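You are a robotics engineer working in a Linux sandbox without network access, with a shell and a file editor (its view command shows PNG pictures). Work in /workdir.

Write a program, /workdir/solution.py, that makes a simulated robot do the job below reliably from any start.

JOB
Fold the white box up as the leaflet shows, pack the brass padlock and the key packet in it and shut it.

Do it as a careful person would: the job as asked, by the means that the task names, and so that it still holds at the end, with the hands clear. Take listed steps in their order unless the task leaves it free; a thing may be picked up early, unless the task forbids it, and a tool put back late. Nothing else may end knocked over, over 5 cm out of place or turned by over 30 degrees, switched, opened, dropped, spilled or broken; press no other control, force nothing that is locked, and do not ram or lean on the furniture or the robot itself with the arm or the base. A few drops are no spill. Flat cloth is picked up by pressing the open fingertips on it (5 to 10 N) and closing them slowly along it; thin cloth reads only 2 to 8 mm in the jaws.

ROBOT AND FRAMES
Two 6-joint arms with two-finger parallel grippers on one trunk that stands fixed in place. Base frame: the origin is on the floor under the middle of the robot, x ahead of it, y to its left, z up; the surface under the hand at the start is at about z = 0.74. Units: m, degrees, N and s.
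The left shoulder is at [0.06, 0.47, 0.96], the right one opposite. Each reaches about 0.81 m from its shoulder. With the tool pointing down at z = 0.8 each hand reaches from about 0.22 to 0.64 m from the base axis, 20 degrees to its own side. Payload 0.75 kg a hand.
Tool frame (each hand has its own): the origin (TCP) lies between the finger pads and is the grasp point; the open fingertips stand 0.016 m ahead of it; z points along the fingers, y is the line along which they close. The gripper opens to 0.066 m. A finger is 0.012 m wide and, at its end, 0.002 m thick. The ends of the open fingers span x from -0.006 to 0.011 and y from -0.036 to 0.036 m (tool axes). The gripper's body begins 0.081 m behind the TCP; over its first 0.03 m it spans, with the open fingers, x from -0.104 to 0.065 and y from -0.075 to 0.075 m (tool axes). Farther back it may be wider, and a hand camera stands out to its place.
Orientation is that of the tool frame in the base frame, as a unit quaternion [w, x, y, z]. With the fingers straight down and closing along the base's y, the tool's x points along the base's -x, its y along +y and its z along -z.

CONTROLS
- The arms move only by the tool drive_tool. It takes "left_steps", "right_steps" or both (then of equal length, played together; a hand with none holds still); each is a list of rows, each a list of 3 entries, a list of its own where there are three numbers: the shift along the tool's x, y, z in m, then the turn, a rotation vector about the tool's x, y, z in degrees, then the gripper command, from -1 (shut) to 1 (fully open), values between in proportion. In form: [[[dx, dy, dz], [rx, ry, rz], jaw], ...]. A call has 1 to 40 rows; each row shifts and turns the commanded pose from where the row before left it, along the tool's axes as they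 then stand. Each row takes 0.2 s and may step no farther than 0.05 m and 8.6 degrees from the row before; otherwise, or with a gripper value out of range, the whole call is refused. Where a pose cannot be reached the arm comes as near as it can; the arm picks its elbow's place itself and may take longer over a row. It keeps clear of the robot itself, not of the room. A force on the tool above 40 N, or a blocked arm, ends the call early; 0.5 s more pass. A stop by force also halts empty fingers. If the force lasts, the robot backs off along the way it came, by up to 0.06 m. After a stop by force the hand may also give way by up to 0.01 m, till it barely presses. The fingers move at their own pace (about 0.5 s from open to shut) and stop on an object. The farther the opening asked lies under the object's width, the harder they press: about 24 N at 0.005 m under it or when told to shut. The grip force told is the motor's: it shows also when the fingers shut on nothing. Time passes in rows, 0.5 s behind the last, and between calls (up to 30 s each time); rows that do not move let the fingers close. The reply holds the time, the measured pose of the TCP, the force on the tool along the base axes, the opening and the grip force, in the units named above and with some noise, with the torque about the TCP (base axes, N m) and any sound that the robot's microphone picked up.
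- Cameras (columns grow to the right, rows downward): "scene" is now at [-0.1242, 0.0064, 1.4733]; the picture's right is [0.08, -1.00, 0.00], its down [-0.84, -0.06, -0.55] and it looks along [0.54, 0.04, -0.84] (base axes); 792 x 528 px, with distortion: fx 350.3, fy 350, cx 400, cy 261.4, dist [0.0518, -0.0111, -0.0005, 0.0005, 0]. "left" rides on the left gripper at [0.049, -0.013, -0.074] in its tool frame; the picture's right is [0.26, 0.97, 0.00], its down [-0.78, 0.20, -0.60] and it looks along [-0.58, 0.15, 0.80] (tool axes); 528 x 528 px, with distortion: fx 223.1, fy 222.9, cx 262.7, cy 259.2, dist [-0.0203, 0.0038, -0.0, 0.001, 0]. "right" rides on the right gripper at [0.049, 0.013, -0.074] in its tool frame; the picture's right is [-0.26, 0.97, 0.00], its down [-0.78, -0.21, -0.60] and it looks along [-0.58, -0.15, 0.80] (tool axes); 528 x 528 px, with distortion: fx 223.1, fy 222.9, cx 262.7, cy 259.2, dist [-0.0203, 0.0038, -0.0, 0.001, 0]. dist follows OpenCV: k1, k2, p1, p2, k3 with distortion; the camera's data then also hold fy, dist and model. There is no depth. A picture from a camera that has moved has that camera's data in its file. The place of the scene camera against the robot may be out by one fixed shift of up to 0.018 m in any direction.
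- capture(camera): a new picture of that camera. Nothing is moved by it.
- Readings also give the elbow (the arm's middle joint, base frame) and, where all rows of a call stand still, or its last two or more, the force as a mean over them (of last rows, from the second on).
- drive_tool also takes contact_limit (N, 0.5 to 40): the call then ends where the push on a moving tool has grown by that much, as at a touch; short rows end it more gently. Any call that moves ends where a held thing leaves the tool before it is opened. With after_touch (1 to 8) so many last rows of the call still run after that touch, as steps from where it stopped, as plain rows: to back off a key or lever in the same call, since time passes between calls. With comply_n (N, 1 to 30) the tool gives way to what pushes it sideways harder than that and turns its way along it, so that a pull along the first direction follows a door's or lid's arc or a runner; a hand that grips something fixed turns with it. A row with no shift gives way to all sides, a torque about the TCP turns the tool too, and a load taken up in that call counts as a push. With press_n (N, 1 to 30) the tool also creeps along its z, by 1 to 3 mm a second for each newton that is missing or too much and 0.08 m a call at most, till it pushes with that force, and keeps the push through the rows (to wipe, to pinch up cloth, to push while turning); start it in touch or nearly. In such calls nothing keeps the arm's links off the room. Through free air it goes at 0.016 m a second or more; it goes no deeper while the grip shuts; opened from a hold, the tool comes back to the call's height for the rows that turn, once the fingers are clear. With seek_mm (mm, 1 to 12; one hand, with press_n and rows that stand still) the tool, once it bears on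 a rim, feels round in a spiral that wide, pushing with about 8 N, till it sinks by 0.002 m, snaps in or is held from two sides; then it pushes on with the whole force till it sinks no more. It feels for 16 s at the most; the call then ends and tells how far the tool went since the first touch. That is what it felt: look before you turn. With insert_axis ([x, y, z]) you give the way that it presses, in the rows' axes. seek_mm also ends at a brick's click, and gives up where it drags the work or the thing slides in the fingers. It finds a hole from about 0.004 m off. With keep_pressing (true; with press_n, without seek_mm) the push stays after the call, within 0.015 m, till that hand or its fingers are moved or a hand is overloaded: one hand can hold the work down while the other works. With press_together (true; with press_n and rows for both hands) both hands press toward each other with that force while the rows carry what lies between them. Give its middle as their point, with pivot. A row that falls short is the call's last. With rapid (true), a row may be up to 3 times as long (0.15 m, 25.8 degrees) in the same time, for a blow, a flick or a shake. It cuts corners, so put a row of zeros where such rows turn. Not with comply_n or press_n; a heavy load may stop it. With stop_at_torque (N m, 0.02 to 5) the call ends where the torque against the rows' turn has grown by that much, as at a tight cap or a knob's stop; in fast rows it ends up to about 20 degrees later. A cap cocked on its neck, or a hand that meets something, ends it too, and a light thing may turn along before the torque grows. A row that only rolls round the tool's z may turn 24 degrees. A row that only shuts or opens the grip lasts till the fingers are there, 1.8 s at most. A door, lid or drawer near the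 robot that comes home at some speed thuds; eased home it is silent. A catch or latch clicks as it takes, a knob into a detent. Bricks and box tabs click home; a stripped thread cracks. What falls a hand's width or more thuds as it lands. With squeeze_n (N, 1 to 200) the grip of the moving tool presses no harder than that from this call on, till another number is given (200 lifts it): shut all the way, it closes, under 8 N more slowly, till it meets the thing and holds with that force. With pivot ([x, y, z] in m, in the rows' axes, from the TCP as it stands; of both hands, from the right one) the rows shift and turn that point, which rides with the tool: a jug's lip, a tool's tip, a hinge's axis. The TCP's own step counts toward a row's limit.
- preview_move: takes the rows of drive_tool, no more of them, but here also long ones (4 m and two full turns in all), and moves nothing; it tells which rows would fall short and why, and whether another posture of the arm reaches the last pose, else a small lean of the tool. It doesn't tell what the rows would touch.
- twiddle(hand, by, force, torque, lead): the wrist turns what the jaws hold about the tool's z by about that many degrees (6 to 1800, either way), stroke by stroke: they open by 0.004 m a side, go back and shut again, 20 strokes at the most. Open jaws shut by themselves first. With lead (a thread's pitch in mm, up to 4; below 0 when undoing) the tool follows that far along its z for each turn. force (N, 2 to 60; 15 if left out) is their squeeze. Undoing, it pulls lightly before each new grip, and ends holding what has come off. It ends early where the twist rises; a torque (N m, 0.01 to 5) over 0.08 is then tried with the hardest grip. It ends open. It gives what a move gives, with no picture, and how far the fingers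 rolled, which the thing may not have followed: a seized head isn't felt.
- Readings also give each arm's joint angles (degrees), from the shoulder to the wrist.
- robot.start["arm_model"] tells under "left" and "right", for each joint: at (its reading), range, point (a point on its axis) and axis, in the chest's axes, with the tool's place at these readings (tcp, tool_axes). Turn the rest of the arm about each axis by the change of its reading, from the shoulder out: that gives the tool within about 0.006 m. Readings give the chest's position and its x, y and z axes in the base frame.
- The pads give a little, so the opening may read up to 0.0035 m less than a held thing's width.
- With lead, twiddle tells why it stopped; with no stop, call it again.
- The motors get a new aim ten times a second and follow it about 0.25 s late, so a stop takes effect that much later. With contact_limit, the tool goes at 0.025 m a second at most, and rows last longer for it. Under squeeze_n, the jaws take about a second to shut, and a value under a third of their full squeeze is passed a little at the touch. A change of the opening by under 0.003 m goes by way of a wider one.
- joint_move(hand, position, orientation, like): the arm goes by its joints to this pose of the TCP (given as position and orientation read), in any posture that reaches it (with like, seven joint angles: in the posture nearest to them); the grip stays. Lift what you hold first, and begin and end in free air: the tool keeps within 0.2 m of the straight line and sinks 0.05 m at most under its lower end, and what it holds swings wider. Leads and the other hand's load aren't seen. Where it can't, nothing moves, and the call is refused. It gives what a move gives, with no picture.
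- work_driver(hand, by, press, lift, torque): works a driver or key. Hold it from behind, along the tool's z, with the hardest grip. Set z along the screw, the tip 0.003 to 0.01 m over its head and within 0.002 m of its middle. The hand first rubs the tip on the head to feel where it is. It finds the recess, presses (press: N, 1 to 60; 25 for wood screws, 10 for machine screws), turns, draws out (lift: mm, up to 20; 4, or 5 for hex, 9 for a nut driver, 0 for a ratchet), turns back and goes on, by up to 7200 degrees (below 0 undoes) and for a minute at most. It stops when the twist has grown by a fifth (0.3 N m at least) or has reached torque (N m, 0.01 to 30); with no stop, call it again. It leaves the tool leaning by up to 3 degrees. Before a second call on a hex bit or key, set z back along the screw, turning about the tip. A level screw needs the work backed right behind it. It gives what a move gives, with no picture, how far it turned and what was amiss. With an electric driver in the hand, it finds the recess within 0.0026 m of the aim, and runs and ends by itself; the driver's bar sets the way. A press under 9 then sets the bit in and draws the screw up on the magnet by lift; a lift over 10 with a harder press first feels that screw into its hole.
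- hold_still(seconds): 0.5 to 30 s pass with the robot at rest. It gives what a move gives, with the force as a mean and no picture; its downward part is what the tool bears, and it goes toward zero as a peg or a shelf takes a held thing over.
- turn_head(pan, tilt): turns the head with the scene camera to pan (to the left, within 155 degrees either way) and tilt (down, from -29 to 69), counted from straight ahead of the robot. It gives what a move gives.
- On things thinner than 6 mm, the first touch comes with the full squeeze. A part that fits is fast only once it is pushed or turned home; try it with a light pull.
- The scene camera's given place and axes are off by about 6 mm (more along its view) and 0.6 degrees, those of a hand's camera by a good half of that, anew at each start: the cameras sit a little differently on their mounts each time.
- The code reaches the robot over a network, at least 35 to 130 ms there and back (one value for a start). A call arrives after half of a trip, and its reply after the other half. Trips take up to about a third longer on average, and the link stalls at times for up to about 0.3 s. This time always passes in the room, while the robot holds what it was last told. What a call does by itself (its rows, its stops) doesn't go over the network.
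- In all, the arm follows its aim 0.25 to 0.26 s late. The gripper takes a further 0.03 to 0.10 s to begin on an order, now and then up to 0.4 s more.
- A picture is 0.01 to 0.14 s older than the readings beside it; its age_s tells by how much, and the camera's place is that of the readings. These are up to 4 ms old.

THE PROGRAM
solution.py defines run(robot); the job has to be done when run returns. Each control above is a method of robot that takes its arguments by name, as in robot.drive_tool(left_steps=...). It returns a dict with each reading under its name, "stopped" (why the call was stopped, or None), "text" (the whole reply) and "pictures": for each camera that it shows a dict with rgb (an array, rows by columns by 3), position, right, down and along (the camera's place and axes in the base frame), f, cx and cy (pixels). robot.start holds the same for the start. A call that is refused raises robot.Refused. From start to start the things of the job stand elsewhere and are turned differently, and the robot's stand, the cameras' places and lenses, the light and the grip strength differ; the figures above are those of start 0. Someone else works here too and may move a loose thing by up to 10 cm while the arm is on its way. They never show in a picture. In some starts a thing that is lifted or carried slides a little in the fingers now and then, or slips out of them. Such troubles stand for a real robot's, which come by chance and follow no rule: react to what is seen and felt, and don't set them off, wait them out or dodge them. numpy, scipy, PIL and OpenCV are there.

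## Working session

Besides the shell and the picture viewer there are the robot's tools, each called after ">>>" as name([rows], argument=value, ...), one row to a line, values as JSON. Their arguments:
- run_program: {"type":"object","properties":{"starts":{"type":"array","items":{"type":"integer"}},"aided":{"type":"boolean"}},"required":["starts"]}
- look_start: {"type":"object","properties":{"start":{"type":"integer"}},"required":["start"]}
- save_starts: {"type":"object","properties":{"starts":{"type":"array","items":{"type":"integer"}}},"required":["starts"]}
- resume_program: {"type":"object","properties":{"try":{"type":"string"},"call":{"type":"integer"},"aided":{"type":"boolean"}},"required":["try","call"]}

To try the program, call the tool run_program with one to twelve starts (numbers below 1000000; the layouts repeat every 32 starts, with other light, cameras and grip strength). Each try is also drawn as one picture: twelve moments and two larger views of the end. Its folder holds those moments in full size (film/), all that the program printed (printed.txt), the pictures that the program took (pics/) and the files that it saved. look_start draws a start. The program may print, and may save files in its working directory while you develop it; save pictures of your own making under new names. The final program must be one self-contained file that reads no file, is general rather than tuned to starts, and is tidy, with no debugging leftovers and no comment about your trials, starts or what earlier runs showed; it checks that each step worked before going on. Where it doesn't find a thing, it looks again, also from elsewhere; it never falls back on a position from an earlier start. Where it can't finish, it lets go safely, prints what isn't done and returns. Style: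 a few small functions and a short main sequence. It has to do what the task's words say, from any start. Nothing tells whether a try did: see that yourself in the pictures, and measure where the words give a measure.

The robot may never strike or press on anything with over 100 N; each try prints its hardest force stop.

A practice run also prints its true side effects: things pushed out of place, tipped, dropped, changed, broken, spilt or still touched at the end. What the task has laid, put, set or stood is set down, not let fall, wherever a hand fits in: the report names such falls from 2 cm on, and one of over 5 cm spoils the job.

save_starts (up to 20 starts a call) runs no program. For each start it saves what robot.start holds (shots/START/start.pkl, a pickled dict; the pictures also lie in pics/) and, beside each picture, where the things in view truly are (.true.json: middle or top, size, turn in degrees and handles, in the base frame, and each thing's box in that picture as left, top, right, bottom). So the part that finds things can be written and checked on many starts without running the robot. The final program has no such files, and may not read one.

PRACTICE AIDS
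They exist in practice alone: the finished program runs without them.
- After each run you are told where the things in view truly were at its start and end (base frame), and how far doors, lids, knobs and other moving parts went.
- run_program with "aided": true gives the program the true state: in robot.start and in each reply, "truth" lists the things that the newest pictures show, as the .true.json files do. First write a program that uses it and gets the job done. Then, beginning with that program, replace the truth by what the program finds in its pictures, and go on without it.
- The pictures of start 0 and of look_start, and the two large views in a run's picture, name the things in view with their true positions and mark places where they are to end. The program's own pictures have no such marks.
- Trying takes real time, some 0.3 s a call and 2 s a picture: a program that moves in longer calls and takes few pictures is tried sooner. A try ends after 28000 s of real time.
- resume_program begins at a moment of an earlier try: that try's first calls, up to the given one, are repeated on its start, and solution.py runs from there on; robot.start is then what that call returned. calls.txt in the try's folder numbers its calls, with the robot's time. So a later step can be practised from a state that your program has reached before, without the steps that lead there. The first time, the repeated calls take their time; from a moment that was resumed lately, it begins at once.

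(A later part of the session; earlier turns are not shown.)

```bash
cd /workdir; cat dev/job.py dev/box.py; cat dev/all.py dev/final.py mk.sh dev/sum.sh
```

```text
# ---------------------------------------------------------------- the job

def fetch(bench, arm, thing, place, yaw, goal, goal_yaws, high):
    """Carry a thing to the goal, unless a last look from over it shows that it has gone."""
    rims = bench.box.rims()
    here, _ = plan_carry(arm, place, yaw, goal, goal_yaws, rims)
    if strain(arm, [here]) > 0.85 and np.linalg.norm((place - SHOULDER[arm.name])[:2]) > 0.58:
        return rake(arm, place)
    travel((arm, here.shifted(Z * 0.075)))
    score, place, yaw = bench.close_view(arm).search(thing, place, 0.025, yaw + np.r_[-15:16:3, 75:106:3])
    found(thing, score, place, yaw)  #dbg
    if score > FOUND:
        here, there = plan_carry(arm, place, yaw, goal, goal_yaws, rims)
        travel((arm, here.shifted(Z * 0.03)), clear=0.05)
        carry(arm, here, there, high)


def put_aside(bench, thing, other):
    """Lay a thing clear of the folding, beyond the box's front. Out of that hand's reach, the other hands it over on the blank."""
    arm, across, first = bench.front_arm, bench.aside, max(0.29, bench.room.near + 0.05)
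    for _ in range(6):
        (place, yaw), taken = bench.find(thing), bench.find(other)[0]
        if abs(place @ arm.outward - across) < 0.02 and first - 0.02 < place[0] < first + 0.22:
            return
        bench.look_over()
        if place @ arm.outward > -0.06:
            spots = [x * X + across * arm.outward + TABLE * Z for x in first + np.arange(0, 0.21, 0.02)]
            goal = min(spots, key=lambda spot: abs(spot[0] - place[0]) + 9 * max(0, 0.11 - np.linalg.norm(spot - taken)) + 9 * max(0, 0.06 - abs(spot[0] - 0.39)))
            bench.attempt(fetch, bench, arm, thing, place, yaw, goal, (90, 270), 0.028)
        else:
            goal = min((bench.box(x, y, 3) for x in (-40, 0, 40) for y in (-140, 150, 180, 210)), key=lambda spot: np.linalg.norm(spot[:2] - (0.35, 0)))
            bench.attempt(fetch, bench, arm.other, thing, place, yaw, goal, (0, 180), 0.028)
    raise Trouble(f'the {thing.__name__} could not be laid aside')


def make_room(bench):
    put_aside(bench, padlock, packet)
    put_aside(bench, packet, padlock)
    bench.look()


def station(bench, edge=0):
    """From where to where ahead the box may stand for work on its near (-1) or far (1) edge, or on its ends."""
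    near, far = bench.room.near, bench.room.far
    if edge < 0:
        return max(0.395, near + 0.153) + np.array([0, 0.03])
    return min(max(0.395, near + (0.085 if edge else 0.11)), far - (0.18 if edge else 0.145)) - np.array([0.025, 0])


def fold(bench, hoped, least, where, move, arm, *args):
    """Work on the first of these panels until it is seen to stay bent. Each time round a little less will do."""
    name = next(iter(hoped))
    for tries in range(5):
        bench.bring(*where)
        log(move.__name__, name)  #dbg
        through = bench.attempt(move, arm, bench.box, *args)
        bench.look(bench.box.bent(hoped if through else {}), loose=list(hoped))
        if bench.box.bends[name] >= least - 2 * tries:
            return
    raise Trouble(f'the panel {name} would not stay folded')


def edge_of(box, side):
    return np.sign(box.x[0] * side)


def fold_tray(bench):
    """The sides up, their ears in, and the front wall rolled over the ears."""
    box = bench.box
    across = -0.025 if bench.lid_arm.name == 'right' else min(0.025, bench.room.left - 0.31)
    for side in sorted((1, -1), key=lambda side: abs(station(bench, edge_of(box, side))[0] - box.centre[0])):
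        if bench.box.bends['side', side] > 80: continue  #dbg
        low, high = station(bench, edge_of(box, side))
        skew = bench.box.x[1] * side
        nearer = np.clip(1.5 * (high - 0.395) + 0.35 * skew, 0, 0.07) if edge_of(box, side) > 0 and skew < 0.25 else 0
        fold(bench, {('side', side): 90, ('ear', side, 1): -25, ('ear', side, -1): -25}, 86, (low, high, across - nearer), raise_side, bench.arms, side)
    for side, end in itertools.product((1, -1), repeat=2):
        if bench.box.bends['ear', side, end] > 80: continue  #dbg
        fold(bench, {('ear', side, end): 91}, 86, (*station(bench), across), fold_ear, bench.lid_arm if end > 0 else bench.front_arm, side, end)
    if bench.box.bends['front'] < 80:  #dbgif
        fold_front(bench, across)


def fold_front(bench, across):
    """The front wall is done when its tabs have been heard to click and it is seen to stay up."""
    names = ['front', 'top', 'inner']
    for _ in range(6):
        if bench.box.bends['front'] <= 80:
            bench.front_arm.clicks = 0
        bench.bring(*station(bench), across)
        log('front')  #dbg
        bench.attempt(roll_front, bench.front_arm, bench.box)
        bench.look(*(bench.box.bent(dict(zip(names, bends))) for bends in ((90, 88, 92), (45, 40, 55), (0, 12, 6))), loose=names[:1])
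        if bench.box.bends['front'] <= 80:
            bench.look(loose=names)
        elif bench.front_arm.clicks:
            bench.box = bench.box.bent({'top': 93, 'inner': 86})
            return
    raise Trouble('the front wall\'s tabs would not click home')


def fold_lid(bench):
    """The back wall up with the lid, for which the flap's edge is eased off the table, and then the wings and the flap in.

    The flap is left short of square, so that it presses on the front wall and keeps the lid shut."""
    arm, across = bench.lid_arm, min(0.12, bench.aside - 0.135) * bench.front_arm.outward[1]
    if bench.box.bends['flap'] < 14:  #dbgif
        fold(bench, {'flap': 20}, 15, (*station(bench), across * 0.7), crease_flap, arm, 52)
    if bench.box.bends['back'] < 25:  #dbgif
        fold(bench, {'back': 37, 'lid': 3}, 28, (*station(bench), across * 0.7), raise_lid, arm)
    for side in sorted((1, -1), key=lambda side: -edge_of(bench.box, side)):
        if bench.box.bends['wing', side] > 80: continue  #dbg
        fold(bench, {('wing', side): 94}, 90, (*station(bench, edge_of(bench.box, side)), across), crease_wing, arm, side)
    if bench.box.bends['flap'] < 50:  #dbgif
        fold(bench, {'flap': 60}, 54, (*station(bench), across), crease_flap, arm, 112)
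    bench.bring(*station(bench), 0.03 * bench.front_arm.outward[1])


def pack(bench):
    """Lay in whichever thing is not yet seen in the box."""
    for _ in range(8):
        missing = [(thing, x) for thing, x in ((padlock, -32), (packet, 32)) if not bench.holds(thing)]
        if not missing:
            return
        thing, x = missing[0]
        bench.attempt(fetch, bench, bench.front_arm, thing, *bench.find(thing), bench.box(x, 0, 3), bench.box.yaw + np.array([0, 180]), 0.072)
        bench.look()
    raise Trouble(f'the {thing.__name__} could not be packed')


def shut(bench):
    """Shut the lid, and see that it stays down when both hands have let go."""
    names = ['back', 'lid', 'flap']
    for tries in range(5):
        log('shut')  #dbg
        if bench.box.bends['back'] + bench.box.bends['lid'] > 160:
            bench.attempt(press_lid, bench.front_arm, bench.box, 3 * tries)
        else:
            bench.bring(*station(bench), 0.03 * bench.front_arm.outward[1])
            bench.attempt(shut_lid, bench.lid_arm, bench.box)
        bench.look(*(bench.box.bent(dict(zip(names, bends))) for bends in ((88, 92, 86), (48, 46, 60), (37, 2, 60))), loose=names[:2])
        if bench.box.bends['back'] > 82 and bench.box.bends['back'] + bench.box.bends['lid'] > 176 and not any(map(bench.holds, (padlock, packet))):
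            return
    raise Trouble('the lid would not stay shut')


def job(bench):
    if not bench.box.standing():
        make_room(bench)
    fold_tray(bench)
    fold_lid(bench)
    if bench.box.bends['lid'] < 30:  #dbgif
        pack(bench)
    shut(bench)
    bench.park()


# ---------------------------------------------------------------- the box

CARD = 3 * MM


def mirrored(half):
    return half + [(-x, y) for x, y in reversed(half)]


# Each panel of the flat blank, in mm: the panel it hangs on, the way out across its crease, how far out that is, and its outline.
PANELS = {
    'floor': (None, (0, 0), 0, mirrored([(86.5, -71.6), (86.5, 71.6)])),
    'front': ('floor', (0, -1), 71.6, mirrored([(87, -124.7), (87, -71.6)])),
    'top': ('front', (0, -1), 124.7, mirrored([(85, -131.5), (85, -124.7)])),
    'inner': ('top', (0, -1), 131.5, mirrored([(30, -182.6), (31, -185.7), (64, -185.7), (65, -182.6), (82.5, -182.6), (84.6, -131.5)])),
    'back': ('floor', (0, 1), 71.6, mirrored([(86.5, 71.6), (86.5, 124.4)])),
    'lid': ('back', (0, 1), 124.4, mirrored([(82, 124.4), (82, 257.5)])),
    'flap': ('lid', (0, 1), 257.5, mirrored([(77.5, 257.5), (65.5, 301.6)])),
}
for s in (1, -1):
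    PANELS['side', s] = 'floor', (s, 0), 86.5, [(86.5 * s, -68.3), (139.5 * s, -68.3), (139.5 * s, 68.3), (86.5 * s, 68.3)]
    PANELS['wing', s] = 'lid', (s, 0), 82, [(x * s, y) for x, y in (
        (82, 131), (90, 132.5), (99, 138), (108, 148), (117, 161.5), (126.6, 180), (126.6, 232.7), (82, 250.4))]
    for e in (1, -1):
        PANELS['ear', s, e] = ('side', s), (0, e), 68.3, [(x * s, y * e) for x, y in (
            (89.5, 68.3), (137.6, 68.3), (137.6, 107.5), (128, 127.8), (89.5, 127.8))]


def draw_blank():
    """A map of the flat blank that tells the panel at each mm, and points along the panels' edges."""
    flat, rows = np.full((640, 640), 255, np.uint8), []
    for i, (*_, outline) in enumerate(PANELS.values()):
        corners = np.array(outline)
        cv2.fillPoly(flat, [np.int32((corners + 320) * 16)], i, shift=4)
        for a, b in zip(corners, np.roll(corners, -1, 0)):
            length = np.linalg.norm(b - a)
            out = (b - a)[::-1] * (1, -1) / length * np.sign(cv2.contourArea(np.float32(corners), True))
            rows += [(i, *(a + (b - a) * (k + 0.5) / (length // 5)), 0, *out, 0) for k in range(int(length // 5))]
    rows = np.array(rows)
    beside = np.int32(rows[:, 1:3] + 1.6 * rows[:, 4:6] + 320.5)
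    return flat, np.int32(rows[:, 0]), rows[:, 1:4] * MM, rows[:, 4:], flat[beside[:, 1], beside[:, 0]] < 255


FLAT, EDGE_PANEL, EDGE_POINT, EDGE_OUT, EDGE_CREASE = draw_blank()


class Box:
    """Where the blank lies and how far each crease is bent. Its x runs across it and its y toward the lid."""

    def __init__(self, centre, yaw, bends=None):
        self.centre, self.yaw, self.bends = np.array([centre[0], centre[1], TABLE]), yaw, {**dict.fromkeys(PANELS, 0), **(bends or {})}
        self.R = rot(Z, yaw)
        self.x, self.y = self.R[:, 0], self.R[:, 1]

    def __call__(self, x, y, z=0):
        """The place so many mm from the middle of the floor's underside."""
        return self.centre + self.R @ [x, y, z] * MM

    def moved(self, by):
        """The box shifted by mm along the base's x and y, and turned by degrees."""
        return Box(self.centre[:2] + np.array(by[:2]) * MM, self.yaw + by[2], self.bends)

    def bent(self, bends):
        return Box(self.centre, self.yaw, {**self.bends, **bends})

    def distance(self, other):
        """How far the corners of the two floors lie apart, at the most."""
        return max(np.linalg.norm(self(*corner) - other(*corner)) for corner in PANELS['floor'][3])

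    def standing(self):
        return [side for side in (1, -1) if self.bends['side', side] > 72]

    def lid_slope(self):
        """How high the lid's end stands, seen from the back wall's foot."""
        return self.bends['back'] + 0.7 * self.bends['lid']

    def raised(self):
        return self.lid_slope() > 12

    def swung(self, places, degrees):
        """Places turned upward about the back wall's foot."""
        foot = self(0, 71.6, 1.5)
        return foot + (places - foot) @ rot(self.x, degrees).T

    def placed(self):
        """For each panel, the turn and shift that take the middle of its card from the flat blank to the base frame."""
        frames = {None: (self.R, self(0, 0, 1.5))}
        for name, (parent, out, far, _) in PANELS.items():
            R, t = frames[parent]
            bend, crease = rot((out[1], -out[0], 0), self.bends[name]), np.array([*out, 0]) * far * MM
            frames[name] = R @ bend, t + R @ (crease - bend @ crease)
        return [frames[name] for name in PANELS]

    def panels(self):
        return [np.c_[outline, np.zeros(len(outline))] * MM @ R.T + t for (R, t), (*_, outline) in zip(self.placed(), PANELS.values())]

    def outlines(self, faces=0):
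        """Points along the panels' edges, on their inner (1) or outer (-1) faces, and the ways out of and along the edges."""
        R, t = (np.array(part)[EDGE_PANEL] for part in zip(*self.placed()))
        points, outs, alongs = (np.einsum('nij,nj->ni', R, flat) for flat in (EDGE_POINT + np.outer(faces, Z) * CARD / 2, EDGE_OUT, np.cross(Z, EDGE_OUT)))
        return points + t, outs, alongs

    def rims(self):
        return self.outlines()[0][::3]

    def edges(self, eye):
        """Which face of each edge point an eye sees, and whether the point shows there against the table or as a cut edge."""
        R, t = (np.array(part) for part in zip(*self.placed()))
        eyes = np.einsum('pi,pij->pj', eye - t, R)
        faces = np.sign(eyes[EDGE_PANEL, 2])
        points, outs, _ = self.outlines(faces)

        def met(points):
            """For each panel and point, how far along the line of sight the panel lies, as a share of the way to the point."""
            rays = (points - eye) @ R
            share = -eyes[:, 2:] / (rays[..., 2] + 1e-12)
            cells = np.int32(np.clip((eyes[:, None, :2] + share[..., None] * rays[..., :2]) / MM + 320.5, 0, 639))
            return np.where((FLAT[cells[..., 1], cells[..., 0]] == np.arange(len(R))[:, None]) & (share > 0), share, np.inf).min(0)
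        sight = (eye - points) / np.linalg.norm(eye - points, axis=1)[:, None]
        facing, broad = (outs * sight).sum(1), np.abs((R[EDGE_PANEL, :, 2] * sight).sum(1))
        beyond = met(points + outs * 3 * MM / np.maximum(broad, 0.3)[:, None])
        fluted = (np.abs(EDGE_OUT[:, 0]) > 0.6) & ~EDGE_CREASE & (facing > 0.3) & (beyond > 1.01)
        return faces, (met(points) > 0.995) & (broad > 0.08) & (np.isinf(beyond) | fluted)
def main(robot):
    job(restore(robot) if robot.start['t'] > 1 else ready(robot))


def run(robot):
    bench = Bench(robot)
    steps = [('find the blank', Bench.get_ready), ('lay the padlock and the packet aside', make_room), ('fold the tray', fold_tray),
             ('fold the lid', fold_lid), ('pack the padlock and the packet', pack), ('shut the lid', shut)]
    try:
        while steps:
            steps[0][1](bench)
            steps.pop(0)
    except (Trouble, robot.Refused) as why:
        regain(bench.arms)
        print(f'Stopped because {why}. Not done: {", ".join(name for name, _ in steps)}.')
    bench.park()
#!/bin/sh
cd /workdir; cat dev/core.py dev/box.py dev/eyes.py dev/ops.py dev/bench.py dev/job.py dev/calib.py dev/dbg.py "$@" > solution.py
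#!/bin/sh
# sum.sh RUN: troubles and repeats of each start
for d in /workdir/runs/$1_start*; do [ -f $d/log.txt ] || continue; echo "== $(basename $d) $(grep -c '^raise_side' $d/log.txt)s $(grep -c '^fold_ear' $d/log.txt)e $(grep -c '^front' $d/log.txt)f $(grep -c '  tight' $d/log.txt)t $(grep -c '^crease_wing' $d/log.txt)w $(grep -c '^crease_flap' $d/log.txt)fl $(grep -c '^raise_lid' $d/log.txt)l $(grep -c '^shut' $d/log.txt)sh $(grep -c rehome $d/log.txt)rh"; grep -E "TROUBLE|CRASH|FAILED|^END|  ! " $d/log.txt | grep -v "heard: click" | cut -c1-175; done
```

```bash
cd /workdir; cat dev/core.py
```

```text
import contextlib
import copy
import itertools

import cv2
import numpy as np
from scipy.ndimage import gaussian_filter, map_coordinates, maximum_filter1d
from scipy.optimize import least_squares
from scipy.spatial.distance import cdist
from scipy.spatial.transform import Rotation

X, Y, Z = np.eye(3)
MM = 0.001
TABLE = 0.74
OPEN = 0.066


class Trouble(Exception):
    pass


class Slipped(Trouble):
    """A move ended because the jaws lost what they had between them."""


# ---------------------------------------------------------------- geometry

def unit(v):
    return np.asarray(v, float) / np.linalg.norm(v)


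def spin(vector):
    """Rotation matrix of a rotation vector in degrees."""
    return cv2.Rodrigues(np.radians(np.asarray(vector, float)))[0]


def rot(axis, degrees):
    return spin(np.asarray(axis, float) * degrees)


def turn_between(A, B):
    return Rotation.from_matrix(A.T @ B).as_rotvec(degrees=True)


def frame(z, y):
    """Tool axes with the fingers along z, closing along y."""
    z = unit(z)
    y = unit(y - z * np.dot(y, z))
    return np.column_stack([np.cross(y, z), y, z])


def sind(a):
    return np.sin(np.radians(a))


def cosd(a):
    return np.cos(np.radians(a))


def heading(a):
    return np.array([cosd(a), sind(a)])


def atand(y, x):
    return np.degrees(np.arctan2(y, x))


# ---------------------------------------------------------------- the arms

SHOULDER = {'left': np.array([0.06, 0.47, 0.96]), 'right': np.array([0.06, -0.47, 0.96])}
JOINT_SIGN = {'left': np.array([-1, 1, 1, -1, 1, -1]), 'right': np.ones(6)}
UPPER, BEND, FORE, HAND = 0.3059, 11.15, 0.3, 0.2
LOWEST, HIGHEST = np.array([-170, -100, 5, -140, 12, -170]), np.array([170, 70, 170, 140, 124, 170])
GAIN = np.array([1.3, 5.2, 4.2, 1.0, 1.4, 0.6])     # N m per degree of lag
FLIP = np.array([[0., 0, 1], [0, 1, 0], [-1, 0, 0]])


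def links(name, q):
    """Joint axes, a point on each, and the tool's pose."""
    A = rot(Z, q[0])
    elbow = SHOULDER[name] + A @ rot(Y, q[1] + BEND) @ Z * UPPER
    F = A @ rot(Y, q[1] + q[2] - 90)
    G = F @ rot(X, q[3])
    R = G @ rot(Y, q[4]) @ rot(X, q[5]) @ FLIP
    wrist = elbow + F[:, 0] * FORE
    axes = np.array([Z, A[:, 1], A[:, 1], F[:, 0], G[:, 1], R[:, 2]])
    return axes, np.array([SHOULDER[name], SHOULDER[name], elbow, wrist, wrist, wrist]), wrist + R[:, 2] * HAND, R


def fk(name, q):
    return links(name, q)[2:]


def ik(name, p, R):
    w = p - R[:, 2] * HAND - SHOULDER[name]
    d = np.linalg.norm(w)
    if not 0.1 < d < UPPER + FORE - 0.001:
        return None
    azimuth, rise = atand(w[1], w[0]), atand(w[2], np.hypot(w[0], w[1]))
    a = np.degrees(np.arccos((UPPER ** 2 + d * d - FORE ** 2) / (2 * UPPER * d)))
    b = np.degrees(np.arccos((FORE ** 2 + d * d - UPPER ** 2) / (2 * FORE * d)))
    M = (rot(Z, azimuth) @ rot(Y, b - rise)).T @ R @ FLIP.T
    return np.array([azimuth, 90 - rise - a - BEND, a + b + BEND, atand(M[1, 0], -M[2, 0]),
                     np.degrees(np.arccos(np.clip(M[0, 0], -1, 1))), atand(M[0, 1], M[0, 2])])


def jaw_command(gap):
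    return float(np.clip(gap / (OPEN / 2) - 1, -1, 1))


def fingertip(R, gap, finger):
    """The lowest corner of a fingertip (finger -1 or 1; 0 is midway), in tool axes."""
    return np.array([3.85 * MM - 5 * MM * np.clip(R[2, 0] / 0.08, -1, 1), finger * gap / 2, 16.3 * MM])


class Pose:
    """Where a fingertip is, how the tool stands, the jaw's gap, how much farther it is told to shut, and the push."""

    def __init__(self, tip, R, gap=0.0, finger=0, bite=0.0, push=(0, 0, 0)):
        self.tip, self.R, self.gap, self.finger = np.array(tip, float), R, gap, finger
        self.bite, self.push = bite, np.array(push, float)

    def but(self, **changes):
        return Pose(**{**vars(self), **changes})

    def shifted(self, by, **changes):
        return self.but(tip=self.tip + by, **changes)

    def tcp(self):
        return self.tip - self.R @ fingertip(self.R, self.gap, self.finger)

    def about(self, finger):
        """The same pose, told by another finger."""
        return self.but(tip=self.tcp() + self.R @ fingertip(self.R, self.gap, finger), finger=finger)

    def toward(self, other, t):
        mix = {k: getattr(self, k) * (1 - t) + getattr(other, k) * t for k in ('tip', 'gap', 'bite', 'push')}
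        return self.but(R=self.R @ spin(turn_between(self.R, other.R) * t), **mix)


# Balls (x, y, z, radius in tool axes) that cover the hand behind its fingers.
BALLS = np.array([[0, 55, -98, 22], [0, -55, -98, 22], [0, 0, -105, 36], [-78, 0, -98, 28], [44, 0, -88, 25],
                  [0, 0, -150, 40], [0, 0, -200, 40], [0, 0, -45, 26]]) * MM


def balls(*poses):
    return np.vstack([np.c_[pose.tcp() + BALLS[:, :3] @ pose.R.T, BALLS[:, 3]] for pose in poses])


def strain(arm, poses, rims=None, others=None):
    """How near these poses come to the arm's limits, the table, the robot's plate, given points and the other hand's poses.

    Under 1 is within bounds."""
    joints = [ik(arm.name, pose.tcp(), pose.R) for pose in poses]
    if any(q is None for q in joints):
        return 9
    q, hand = np.array(joints), balls(*poses)
    centres, radii = hand[:, :3], hand[:, 3]
    aimed = centres + np.repeat([pose.push for pose in poses], len(BALLS), 0) * 1.5 * MM
    reach = max(np.linalg.norm(pose.tcp() - pose.R[:, 2] * HAND - SHOULDER[arm.name]) for pose in poses)
    parts = [(reach - 0.47) / 0.11, 1 - np.minimum(q - LOWEST, HIGHEST - q).min() / 25, np.ptp(q, axis=0).max() / 200,
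             1 - ((centres[:, 2] - radii).min() - TABLE - 0.005) / 0.03,
             1 - (np.maximum(aimed[:, 0] - 0.175, aimed[:, 2] - 0.845) - radii).min() / 0.04]
    parts += [1 - np.abs(q - failed).max(1).min() / 60 for failed in arm.unreached]
    body = hand[np.arange(len(hand)) % len(BALLS) < len(BALLS) - 1]
    for points in (arm.leaflet, rims):
        if points is not None:
            parts.append(1 - (cdist(body[:, :3], points) - body[:, 3:]).min() / 0.04)
    if others:
        other = balls(*others)
        parts.append(1 - ((cdist(centres, other[:, :3]) - radii[:, None] - other[:, 3]).min() - 0.01) / 0.05)
    strain.parts = np.round(parts, 2)  #dbg
    return max(parts)


class Arm:
    def __init__(self, robot, name):
        self.robot, self.name, self.outward = robot, name, Y * np.sign(SHOULDER[name][1])
        self.errors = np.zeros(15)      # joint offsets, tool turn, tool shift and base shift that the readings lack
        self.clicks, self.leaflet, self.unreached = 0, None, []
        self.read(robot.start)
        (p, R), picture = self.read_pose, robot.start['pictures'][name]
        self.mount = R.T @ (picture['position'] - p), R.T @ np.column_stack([picture[k] for k in ('right', 'down', 'along')])
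        self.pose = Pose(Z, np.eye(3), min(self.opening, OPEN))
        self.take_measured()

    def true(self, q, errors=None):
        e = self.errors if errors is None else errors
        p, R = fk(self.name, q + e[:6])
        R = R @ spin(e[6:9])
        return p + (R @ e[9:12] + e[12:]) * MM, R

    def camera(self, q, errors=None):
        p, R = self.true(q, errors)
        return p + R @ self.mount[0], R @ self.mount[1]

    def joints(self, pose):
        e = self.errors
        q = ik(self.name, pose.tcp() - (pose.R @ e[9:12] + e[12:]) * MM, pose.R @ spin(e[6:9]).T)
        if q is None:
            raise Trouble(f'a pose is out of the {self.name} arm\'s reach')
        return q - e[:6]

    def read(self, reply):
        name = self.name
        self.read_pose = np.array(reply[name + '_position']), Rotation.from_quat(np.roll(reply[name + '_orientation'], -1)).as_matrix()
        q = np.delete(reply[name + '_joint angles'], 2) * JOINT_SIGN[name]
        finer = ik(name, *self.read_pose)
        self.read_q = finer if finer is not None and np.abs(finer - q).max() < 1 else q
        self.opening, self.grip = reply[name + '_opening'], reply[name + '_finger_force']
        self.force = np.array(reply[name + '_contact_force'])
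        self.clicks += reply.get('text', '').count('click')

    def measured(self):
        p, R = self.true(self.read_q)
        return self.pose.but(tip=p + R @ fingertip(R, self.opening, self.pose.finger), R=R, gap=self.opening)

    def take_measured(self):
        """Go on from where the arm has stopped."""
        self.aim, self.q, self.sense, self.load, self.adrift = self.read_pose, self.read_q, np.zeros(6), np.zeros(3), True
        self.pose = self.measured().but(push=(0, 0, 0), gap=self.pose.gap)

    def row(self, q, pose):
        """A row that brings the joints to q, allowing for their sag, their friction and the push."""
        self.sense = np.clip(self.sense + 8 * (q - self.q), -1, 1)
        axes, points, p, R = links(self.name, q)
        tip = p + R @ fingertip(R, pose.gap, pose.finger)
        lever = np.linalg.norm(((points[3] + tip) / 2 - points[0])[:2]) - 0.345
        sag = np.array([0, -0.87 - 2.9 * lever, -0.3, 0, 0, 0])
        play = np.array([0.1, 0.67 + lever, 0.35, 0.2, 0.35, 0.3])
        aim = fk(self.name, q + sag + play * self.sense + np.cross(axes, tip - points) @ (pose.push + self.load) / GAIN)
        row = [(self.aim[1].T @ (aim[0] - self.aim[0])).tolist(), turn_between(self.aim[1], aim[1]).tolist(), jaw_command(pose.gap - pose.bite)]
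        self.aim, self.q, self.pose = aim, q, pose
        return row

    def line(self, poses, step=0.02, turn=5):
        """Rows that take the fingertip straight from pose to pose."""
        rows = []
        for goal in poses:
            start = self.pose.about(goal.finger)
            n = max(np.linalg.norm(goal.tip - start.tip) / step, np.linalg.norm(turn_between(start.R, goal.R)) / turn,
                    np.linalg.norm(goal.push - start.push) / 6, abs(goal.gap - start.gap) * abs(goal.finger) / 0.012, 1)
            n = int(np.ceil(n - 0.01))
            for pose in (start.toward(goal, (i + 1) / n) for i in range(n)):
                rows.append(self.row(self.joints(pose), pose))
        return rows

    def swing(self, goal):
        """Rows that go by the joints, through free air."""
        q0, q1 = self.q, self.joints(goal)
        for n in itertools.count(1):
            way = [q0 + (q1 - q0) * i / n for i in range(n + 1)]
            tools = [fk(self.name, q) for q in way]
            if all(np.linalg.norm(a[0] - b[0]) < 0.09 and np.linalg.norm(turn_between(a[1], b[1])) < 16
                   for a, b in zip(tools, tools[1:])):
                return [self.row(q, goal) for q in way[1:]]

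    def home(self, goal):
        """A joint move, which also fixes where the commanded pose is."""
        q = self.joints(goal)
        p, R = fk(self.name, q)
        try:
            self.read(self.robot.joint_move(hand=self.name, position=p.tolist(), orientation=np.roll(Rotation.from_matrix(R).as_quat(), 1).tolist(),
                                            like=np.insert(q * JOINT_SIGN[self.name], 2, 0).tolist()))
        except self.robot.Refused as why:
            raise Trouble(f'a joint move was refused: {why}')
        self.take_measured()
        self.aim, self.adrift = (p, R), False

    def stiffen(self, share=0.7, most=14):
        """Push harder by a share of the force that keeps the fingertip from its place."""
        axes, points, p, R = links(self.name, self.q)
        levers = np.cross(axes, self.pose.tip - points)
        self.load = self.load + share * np.linalg.solve(levers.T @ (levers / np.degrees(GAIN)[:, None]), self.pose.tip - self.measured().tip)
        self.load *= most / max(most, np.linalg.norm(self.load))

    def plain(self, steps, gap):
        """Rows of plain shifts, which need no knowledge of where the commanded pose is."""
        return [[(self.aim[1].T @ step).tolist(), [0, 0, 0], jaw_command(gap)] for step in steps]

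    def back_off(self):
        """Rows that let go and take the hand up and away, from wherever it has stopped."""
        p = self.read_pose[0]
        steps = [Z * 0.02] * int(np.clip((TABLE + 0.17 - p[2]) / 0.02, 0, 8)) + [self.outward * 0.025] * (3 if p @ self.outward < 0.15 else 0)
        return self.plain([Z * 0, Z * 0] + steps, max(self.pose.gap, self.opening + 0.02 * (self.grip > 2)))

    def go(self, *poses, step=0.02, turn=5, **options):
        return drive({self: self.line(poses, step, turn)}, **options)


def drive(plans, **options):
    """Play the rows of one or both arms."""
    n = max(map(len, plans.values()))
    plans = {arm: rows + [[[0, 0, 0], [0, 0, 0], rows[-1][2]]] * (n - len(rows)) for arm, rows in plans.items()}
    first = next(iter(plans))
    for i in range(0, n, 40):
        steps = {arm.name + '_steps': rows[i:i + 40] for arm, rows in plans.items()}
        rapid = any(np.linalg.norm(r[0]) > 0.049 or np.linalg.norm(r[1]) > 8.5 for rows in steps.values() for r in rows)
        try:
            reply = first.robot.drive_tool(**steps, **options, **({'rapid': True} if rapid else {}))
        except first.robot.Refused as why:
            reply = {**first.robot.hold_still(seconds=0.5), 'stopped': why}
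        for arm in plans:
            arm.read(reply)
        if reply['stopped'] or 'out of reach' in reply['text']:
            for arm in (first, first.other):
                arm.unreached += [arm.q] * (f'{arm.name} hand out of reach' in reply['text'])
                arm.read(reply)
                arm.take_measured()
            why = str(reply['stopped'] or 'out of reach')
            raise (Slipped if 'left the tool' in why else Trouble)('the arms were stopped: ' + why)
```

```bash
cd /workdir; cat dev/eyes.py dev/dbg.py
```

```text
# ---------------------------------------------------------------- seeing

WOOD = np.array([0.72, 0.563, 0.4])     # the table's colour, as a share of the card's white
WEIGHT = {'white': 3, 'brass': 7, 'label': 5, 'blue': 5}     # how much each colour counts in finding a thing
FOUND = 0.45     # the least score of a thing that lies free on the table
CELL = 2 * MM


def grid(low, high, z=TABLE + CARD, cell=CELL):
    x, y = np.meshgrid(np.arange(low[0], high[0], cell), np.arange(low[1], high[1], cell), indexing='ij')
    return np.stack([x, y, np.full_like(x, z)], -1)


def sample(image, pixels, outside=0.0):
    return map_coordinates(image, [pixels[..., 1], pixels[..., 0]], order=1, cval=outside)


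class View:
    """A picture, sorted into colours, and the place of its camera."""

    def __init__(self, picture):
        self.lens, self.place = picture, np.array(picture['position'])
        self.axes = np.column_stack([picture[k] for k in ('right', 'down', 'along')])
        rgb = gaussian_filter(np.float32(picture['rgb']) + 3, (0.7, 0.7, 0))
        pixels = self.project(grid((0.25, -0.45), (0.65, 0.3), cell=0.005)).reshape(-1, 2)
        seen = np.stack([sample(rgb[..., i], pixels, 1) for i in range(3)], -1)
        wood = (np.abs(np.diff(np.log(seen / WOOD))) < 0.17).all(1) & (seen[:, 0] > 60)
        rgb *= WOOD / np.median(seen[wood], 0) if wood.sum() > 40 else 1 / 200
        red, yellow = np.moveaxis(-np.diff(np.log(rgb)), 2, 0)
        light = rgb.max(2)
        blue = (red + yellow < -0.3) & (rgb[..., 2] > 0.2)
        robot = cv2.morphologyEx(np.uint8((light < 0.36) & ~blue & (red + yellow < 0.4)), cv2.MORPH_OPEN, np.ones((4, 4)))
        self.shade, self.hidden = rgb[..., 2].copy(), np.float32(cv2.dilate(robot, np.ones((9, 9))))
        self.colours = {'white': (np.abs(red + yellow) < 0.28) & (light > 0.4), 'brass': (yellow > 0.5) & (light > 0.3),
                        'label': np.clip((rgb[..., 2] - 0.45) / 0.25, 0, 1) * (np.abs(red + yellow) < 0.35),
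                        'blue': np.clip((0.7 - rgb[..., 0]) / 0.25, 0, 1) * np.clip((0.3 - red - yellow) / 0.35, 0, 1),
                        'wood': (np.abs(red - 0.245) < 0.08) & (np.abs(yellow - 0.34) < 0.12) & (light > 0.4)}

    def moved(self, place, axes):
        other = copy.copy(self)
        other.place, other.axes = place, axes
        return other

    def nudged(self, by):
        """The view from a camera that is shifted (mm) and turned (degrees)."""
        return self.moved(self.place + by[:3] * MM, spin(by[3:]) @ self.axes)

    def project(self, points):
        v, lens = (points - self.place) @ self.axes, self.lens
        x, y = (np.clip(v[..., i] / np.maximum(v[..., 2], 0.001), -1.8, 1.8) for i in (0, 1))
        k1, k2, p1, p2, k3 = lens['dist']
        r = x * x + y * y
        bulge = 1 + k1 * r + k2 * r ** 2 + k3 * r ** 3
        return np.stack([lens['f'] * (x * bulge + 2 * p1 * x * y + p2 * (r + 2 * x * x)) + lens['cx'],
                         lens['fy'] * (y * bulge + 2 * p2 * x * y + p1 * (r + 2 * y * y)) + lens['cy']], -1)

    def colour(self, name, points, unknown=0.0):
        pixels = self.project(points)
        return np.float32(np.where(sample(self.hidden, pixels, 1) > 0, unknown, sample(np.float32(self.colours[name]), pixels)))

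    def search(self, shape, around, span, yaws):
        """The best score (1 at most), place and yaw of a shape on the table. shape(place, yaw) gives convex solids by colour."""
        around = np.array([around[0], around[1], TABLE])
        half = max(np.linalg.norm(solid - around, axis=1).max() for solids in shape(around, 0).values() for solid in solids)
        cells, level, rim, unknown = (int((half + 0.06) / CELL), CARD, 21, 0.5) if half > 0.1 else (int((1.5 * half + 0.012) / CELL), 17 * MM, 9, 0)
        points = grid(around[:2] - span - cells * CELL, around[:2] + span + cells * CELL, TABLE + level)
        maps = {name: self.colour(name, points, unknown) * WEIGHT[name] for name in shape(around, 0)}
        best = -1, around, 0
        for yaw in yaws:
            score, covered = 0, 0
            for name, solids in shape(around, yaw).items():
                mask = np.zeros((2 * cells + 1,) * 2, np.uint8)
                for solid in solids:
                    feet = self.place + (solid - self.place) * (self.place[2] - TABLE - level) / np.maximum(self.place[2] - solid[:, 2:], 0.01)
                    cv2.fillConvexPoly(mask, cv2.convexHull(np.int32(((feet - around)[:, 1::-1] / CELL + cells) * 16)), 1, shift=4)
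                mask, covered = mask & ~np.uint8(covered), mask | covered
                ring = cv2.dilate(mask, np.ones((rim, rim))) - mask
                score += cv2.matchTemplate(maps[name], np.float32(mask / max(1, mask.sum()) - ring / max(1, ring.sum())), cv2.TM_CCORR)
            i, j = np.unravel_index(score.argmax(), score.shape)
            best = max(best, (score[i, j] / sum(map(WEIGHT.get, maps)), points[i + cells, j + cells] - Z * level, yaw), key=lambda found: found[0])
        return best

    def steps(self, box, reach):
        """For the box's edges in view: which they are, their pixels, the way out across them, and how the light drops along it."""
        faces, chosen = box.edges(self.place)
        points, outs, alongs = (part[chosen] for part in box.outlines(faces))
        pixels = self.project(points)
        across = (self.project(points + alongs * 0.1 * MM) - pixels)[:, ::-1] * (1, -1)
        across *= np.sign(((self.project(points + outs * 0.1 * MM) - pixels) * across).sum(1))[:, None] / (np.linalg.norm(across, axis=1)[:, None] + 1e-9)
        clear = sample(self.hidden, pixels, 1) + sample(self.hidden, pixels + 4 * across, 1) + sample(self.hidden, pixels - 4 * across, 1) == 0
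        pixels, across = pixels[clear], across[clear]
        line = pixels[:, None] + np.arange(-reach, reach + 0.1, 0.25)[:, None] * across[:, None]
        inside, outside = (sample(self.shade, line + by * across[:, None]) for by in (-0.7, 0.7))
        drop = (inside - outside) / (inside.max(1, keepdims=True) + 0.1)
        return faces, np.flatnonzero(chosen)[clear], line, across, drop * (sample(self.hidden, line, 1) == 0)

    def support(self, box):
        """For each of the box's edge points in view, how well the picture bears it out, from 0 to 1."""
        _, which, _, _, drop = self.steps(box, 1)
        return which, np.clip(drop.max(1, initial=0) / 0.14, 0, 1)


def fit(scene, spread, reaches):
    """scene(x) gives a box and views of it. Find the x, of about this spread, that lays its edges on those in the pictures."""
    x, spread = np.zeros(len(spread)), np.array(spread, float)
    for reach in reaches:
        box, views = scene(x)
        found = []
        for view in views:
            faces, which, line, across, drop = view.steps(box, reach)
            best = (drop * np.hanning(line.shape[1] * 2 + 1)[line.shape[1] // 2 + 1:][:line.shape[1]]).argmax(1)
            best = np.arange(len(best)), best
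            good = drop[best] > 0.05
            found.append((faces, which[good], line[best][good], across[good]))

        def misses(x):
            box, views = scene(x)
            return np.concatenate([((view.project(box.outlines(faces)[0][which]) - edge) * across).sum(1)
                                   for view, (faces, which, edge, across) in zip(views, found)])
        miss, step = misses(x), np.zeros(len(x))
        slopes = np.column_stack([(misses(x + change) - miss) * 100 for change in np.diag(spread) / 100])
        for _ in range(5):
            weighted = slopes.T / (1 + ((miss + slopes @ step) / max(0.6, reach / 4)) ** 2)
            step = -np.linalg.solve(weighted @ slopes + np.eye(len(x)), weighted @ miss + x / spread)
        x = x + step * spread
    return x


class Fingers:
    """The outline of the open fingers in tool axes, which a picture is fitted to in the way of a box's."""

    def __init__(self, gap):
        rows = []
        for s in (1, -1):
            back, front = np.array([-1.2, gap * 500, 16.1]), np.array([8.9, gap * 500 + 0.2, 16.5])
            for a, b, inward in ((back + (-8.8, 2.3, -25), back, X), (back, front, -Z), (front, front + (4.3, 7.6, -20), -Y)):
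                rows += [np.array([(a + (b - a) * t) * MM, inward, unit(b - a)]) * (1, s, 1) for t in np.linspace(0.15, 0.85, 10)]
        self.parts = np.moveaxis(rows, 1, 0)

    def edges(self, eye):
        return 0, np.full(len(self.parts[0]), True)

    def outlines(self, faces):
        return self.parts


def block(place, yaw, xs, ys, zs):
    return place + np.array(list(itertools.product(xs, ys, zs))) @ rot(Z, yaw).T * MM


def padlock(place, yaw):
    return {'brass': [block(place, yaw, (-20, 20), (-16, 16), (0, 17))], 'white': [block(place, yaw, (-14, 14), (20, 46), (6, 11))]}


def packet(place, yaw):
    return {'label': [block(place, yaw, (-17, 17), (-29, 29), (17,))], 'blue': [block(place, yaw, (-22, 22), (-35, 35), (0, 17))]}


def card(bends):
    return lambda place, yaw: {'white': Box(place, yaw, bends).panels()}


def find_blank(view):
    """The flat blank anywhere on the table, and the share of its edges that the picture bears out."""
    found = []
    for turn in (0, 180):
        _, place, yaw = view.search(card({}), (0.43, -0.08), np.array([0.2, 0.28]), range(turn - 90, turn + 90, 4))
        box = Box(place, yaw)
        x = fit(lambda x: (box.moved(x), [view.nudged(x[3:])]), (20, 20, 3, 1, 1, 15, 0.7, 0.7, 0.1), (8, 6, 4, 3, 2))
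        found.append((view.nudged(x[3:]).support(box.moved(x))[1].mean(), box.moved(x)))
    return max(found, key=lambda pair: pair[0])


def agreement(box, views, unknown=()):
    """How much of the box's edges the views bear out, leaving out the unknown panels."""
    counts = np.array([name not in unknown for name in PANELS])[EDGE_PANEL]
    return sum((support - 0.3) @ counts[which] for which, support in (view.support(box) for view in views))


def settle(box, views, reaches, loose):
    """The box with its place and bends fitted to the views. The loose bends may change much."""
    def scene(x):
        return box.moved(x).bent({name: box.bends[name] + by for name, by in zip(names, x[3:])}), views
    names = list(PANELS)[1:]
    return scene(fit(scene, [10, 10, 3] + [4 if name in loose else 0.5 for name in names], reaches))[0]


def follow(box, views, loose):
    """The box as the views show it, given about how it was, and the share of its edges that they bear out."""
    def score(each, unknown=()):
        return agreement(each, views, unknown) - sum(abs(each.bends[name] - box.bends[name]) for name in loose) / 15
    boxes = [settle(box, views, (16, 10, 6, 4), ())]
    for i, name in enumerate(loose):
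        peaks = []
        for each in boxes:
            row = [each.bent({name: bend}) for bend in range(-75 if 'ear' in name else -6, 70 if name == 'flap' else 118, 3)]
            scores = np.array([score(bent, loose[i + 1:]) for bent in row])
            peaks += [(scores[k], row[k]) for k in np.flatnonzero(scores == maximum_filter1d(scores, 7))]
        boxes = [each for _, each in sorted(peaks, key=lambda peak: -peak[0])[:2]]
    best = max((settle(each, views, (4, 3, 2), loose) for each in boxes), key=score)
    return np.concatenate([view.support(best)[1] for view in views]).mean(), best


class Room:
    """The table's edges, and points on the leaflet that leans behind the blank."""

    def __init__(self, view, box):
        points = grid((0.15, -0.8), (0.85, 0.6), TABLE, 0.005)
        wood, white = (view.colour(name, points) > 0.5 for name in ('wood', 'white'))
        xs, ys = points[:, 0, 0], points[0, :, 1]
        self.near = xs[np.argmax(wood[:, ys > -0.6].mean(1) > 0.2)] + 0.005
        self.right, self.left = ys[np.flatnonzero(wood[(xs > self.near) & (xs < self.near + 0.35)].mean(0) > 0.3)[[0, -1]]]
        flat = (points - box.centre) @ box.R / MM
        blank = (np.abs(flat[..., 0]) < 150) & (np.abs(flat[..., 1] - 58) < 255)
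        behind = (xs > self.near + 0.22)[:, None] & (ys < self.left - 0.05) & (ys > self.right + 0.1)
        leaflet = cv2.morphologyEx(np.uint8(white & ~blank & behind), cv2.MORPH_OPEN, np.ones((5, 5)))
        _, labels, stats, _ = cv2.connectedComponentsWithStats(cv2.dilate(leaflet, np.ones((5, 5))))
        leaflet &= labels == np.argmax([0, *stats[1:, cv2.CC_STAT_AREA]])
        feet = points[leaflet.argmax(0), np.arange(len(ys))][leaflet.any(0)] if leaflet.any() else np.array([[0.85, 0, TABLE]])
        self.far = np.percentile(feet[:, 0], 10)
        feet = feet[feet[:, 0] < self.far + 0.1]
        self.leaflet = np.vstack([feet[::3] + (0.35 * high, 0, high) for high in np.arange(0, 0.27, 0.02)])


import pickle, time
np.set_printoptions(suppress=True, linewidth=200, precision=1)
SHORT = {'white box ' + k: v for k, v in {'right side': 'R', 'left side': 'L', 'right front ear': 'rf', 'left front ear': 'lf', 'right back ear': 'rb', 'left back ear': 'lb', 'front wall': 'F', 'wall top': 'T', 'inner wall': 'I', 'back wall': 'B', 'lid': 'lid', 'right lid wing': 'rw', 'left lid wing': 'lw', 'lid flap': 'flap'}.items()}
KEYS = dict(R=('side', 1), L=('side', -1), rf=('ear', 1, -1), lf=('ear', -1, -1), rb=('ear', 1, 1), lb=('ear', -1, 1), F='front', T='top', I='inner', B='back', lid='lid', flap='flap', rw=('wing', 1), lw=('wing', -1))
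TR, NOTE, PLAN, DATA, BRIEF, SEEN, PICS, VERBOSE = {}, [], [], [], [], {}, [], [True]
class Spy:
    def __init__(s, robot): s.robot = robot; s.start = robot.start; s.Refused = robot.Refused; s.note(robot.start); s.n = 0
    def note(s, r):
        for t in r.get('truth', []): TR[SHORT.get(t['name'], t['name'])] = t
        TR['t'] = r.get('t', TR.get('t'))
    def __getattr__(s, k):
        def call(**kw):
            r = getattr(s.robot, k)(**kw); s.note(r); s.last = r; s.n += 1; TR['n'] = s.n
            ex = [l for l in r['text'].split('\n') if l and not l.startswith(('t:', 'left_', 'right_', 'chest', 'head pan', 'left joints', 'right joints', 'stops so far'))]
            if ex and k not in ('capture', 'turn_head'): log('  !', r['t'], ' | '.join(ex)[:110])
            return r
        return call
def angles(keys=None): return ' '.join(('%s=%.1f' if keys == ['F', 'T', 'I'] else '%s=%.0f') % (k, TR[k]['now']) for k in (keys or SHORT.values()) if k in TR and (keys or abs(TR[k]['now']) > 1))
def where():
    if 'white box' not in TR: return 't%.0f' % TR['t']
    b = TR['white box']; return 't%.0f box %.0f %.0f %.0f %s' % (TR['t'], b['centre'][0] * 1000, b['centre'][1] * 1000, b['yaw'] % 360, 'tilt%s' % b['tilt'] if b['tilt'] else '')
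def state(a):
    m = a.measured(); return '%s e%s r%s F%s g%.1f/%.0f' % (a.name[0], ((m.tip - a.pose.tip) * 1000).round().astype(int), (a.pose.R @ turn_between(a.pose.R, m.R)).round().astype(int), a.force.round().astype(int), a.opening * 1000, a.grip)
def show(t, arm, key=None):
    if not VERBOSE[0]: return
    w = where(); log(' ', t, w if w.split()[2:] != SEEN.get('w') else '', angles(key) if key else moved(), state(arm)); SEEN['w'] = w.split()[2:]
def true_box():
    return Box(TR['white box']['centre'], TR['white box']['yaw'], {v: TR[k]['now'] for k, v in KEYS.items() if k in TR})
def moved():
    key = [k for k in SHORT.values() if k in TR and abs(TR[k]['now'] - SEEN.get(k, 0)) > 1.5]; SEEN.update({k: TR[k]['now'] for k in key})
    return angles(key) if key else '-'
def keep(bench, tag, pics=()):
    st = dict(arms=[(a.errors, a.mount) for a in bench.arms], room=vars(bench.room), box=(bench.box.centre, bench.box.yaw, bench.box.bends), rest={k: v for k, v in vars(bench).items() if k in ('head', 'aside')}, off=SEEN.get('off'))
    DATA.append(dict(tag=tag, n=TR['n'], state=pickle.loads(pickle.dumps(st)), truth=dict(TR), q=[a.read_q for a in bench.arms]))
def restore(robot):
    import base64, zlib
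    S = pickle.loads(zlib.decompress(base64.b64decode(STATES)))
    pic = robot.capture(camera='scene')['pictures']['scene']
    st = S[min(S, key=lambda k: abs(k[0] - robot.start['t']) + 1e4 * abs(k[1] - pic['f'] - 7 * pic['cx']))]
    robot.start.setdefault('pictures', {})
    for n in ('left', 'right'): robot.start['pictures'].setdefault(n, pic)
    bench = Bench(robot); vars(bench).update(st['rest']); bench.box = Box(*st['box']); bench.room = Room.__new__(Room); vars(bench.room).update(st['room']); bench.front_arm, bench.lid_arm = bench.arms if bench.box.y[1] < 0 else bench.arms[::-1]; SEEN['off'] = st['off']
    for a, (e, m) in zip(bench.arms, st['arms']):
        a.errors, a.mount, a.leaflet = e, m, bench.room.leaflet; a.take_measured(); a.home(a.pose.shifted(Z * 0.005))
    bench.look()
    return bench
def ready(robot):
    bench = Bench(robot); bench.get_ready()
    if 'white box' in TR: tb = true_box(); SEEN['off'] = bench.box.centre - tb.centre
    log('ready', [(n, r.max()) for n, r in NOTE], where(), SEEN.get('off', Z * 0)[:2] * 1000, 'room %.0f %.0f %.0f' % (bench.room.near * 1000, bench.room.far * 1000, bench.room.left * 1000)); keep(bench, 'ready')
    return bench
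LINES = []
def log(*a):
    if BRIEF: LINES.append('  ' + ' '.join(BRIEF)); BRIEF.clear()
    LINES.append(' '.join(map(str, a)))
def looked(bench, support, box):
    o = 'look#%d %.2f %s' % (TR['n'], support, where())
    if 'white box' in TR:
        tb = true_box(); d = (box.centre - tb.centre - SEEN['off'])[:2] * 1000
        o += ' d%s %.1f ' % (d.round().astype(int), (box.yaw - tb.yaw + 180) % 360 - 180)
        o += ' '.join('%s=%.0f(%+.0f)' % (k, tb.bends[v], box.bends[v] - tb.bends[v]) for k, v in KEYS.items() if k in TR and (abs(box.bends[v] - tb.bends[v]) > 5 or abs(tb.bends[v] - SEEN.get('L' + k, 0)) > 2))
        SEEN.update({'L' + k: tb.bends[v] for k, v in KEYS.items()}); moved()
    else:
        o += ' %s %.0f ' % ((box.centre[:2] * 1000).round(), box.yaw % 360) + ' '.join('%s=%.0f' % (k, box.bends[v]) for k, v in KEYS.items() if abs(box.bends[v] - bench.box.bends[v]) > 3)
    log(o, ' '.join(p for p in PLAN if float(p[1:5]) > 0.85)); PLAN.clear()
    old, bench.box = bench.box, box; keep(bench, 'look'); bench.box = old
def found(thing, score, place, yaw):
    n, off, dy = {'padlock': ('brass padlock', 0, -16), 'packet': ('key packet', 90, 0)}[thing.__name__]; o = '  found %s %.2f %s %.0f' % (thing.__name__, score, (place[:2] * 1000).round().astype(int), yaw % 360)
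    if n in TR: t = TR[n]; c = t['centre'] + rot(Z, t['yaw']) @ Y * dy * MM + SEEN['off']; o += ' d%s %.0f' % (((place - c)[:2] * 1000).round().astype(int), (yaw - t['yaw'] - off + 90) % 180 - 90)
    log(o)
def run(robot):
    import traceback
    try: main(Spy(robot)); log('END', where(), angles())
    except Trouble as e: log('FAILED', e, where(), angles(), ' '.join(PLAN))
    except Exception: log(traceback.format_exc()); log('CRASH', where())
    finally:
        pickle.dump(DATA, open('data.pkl', 'wb')); open('log.txt', 'w').write('\n'.join(LINES) + '\n'); print(LINES[-1][:200])
```

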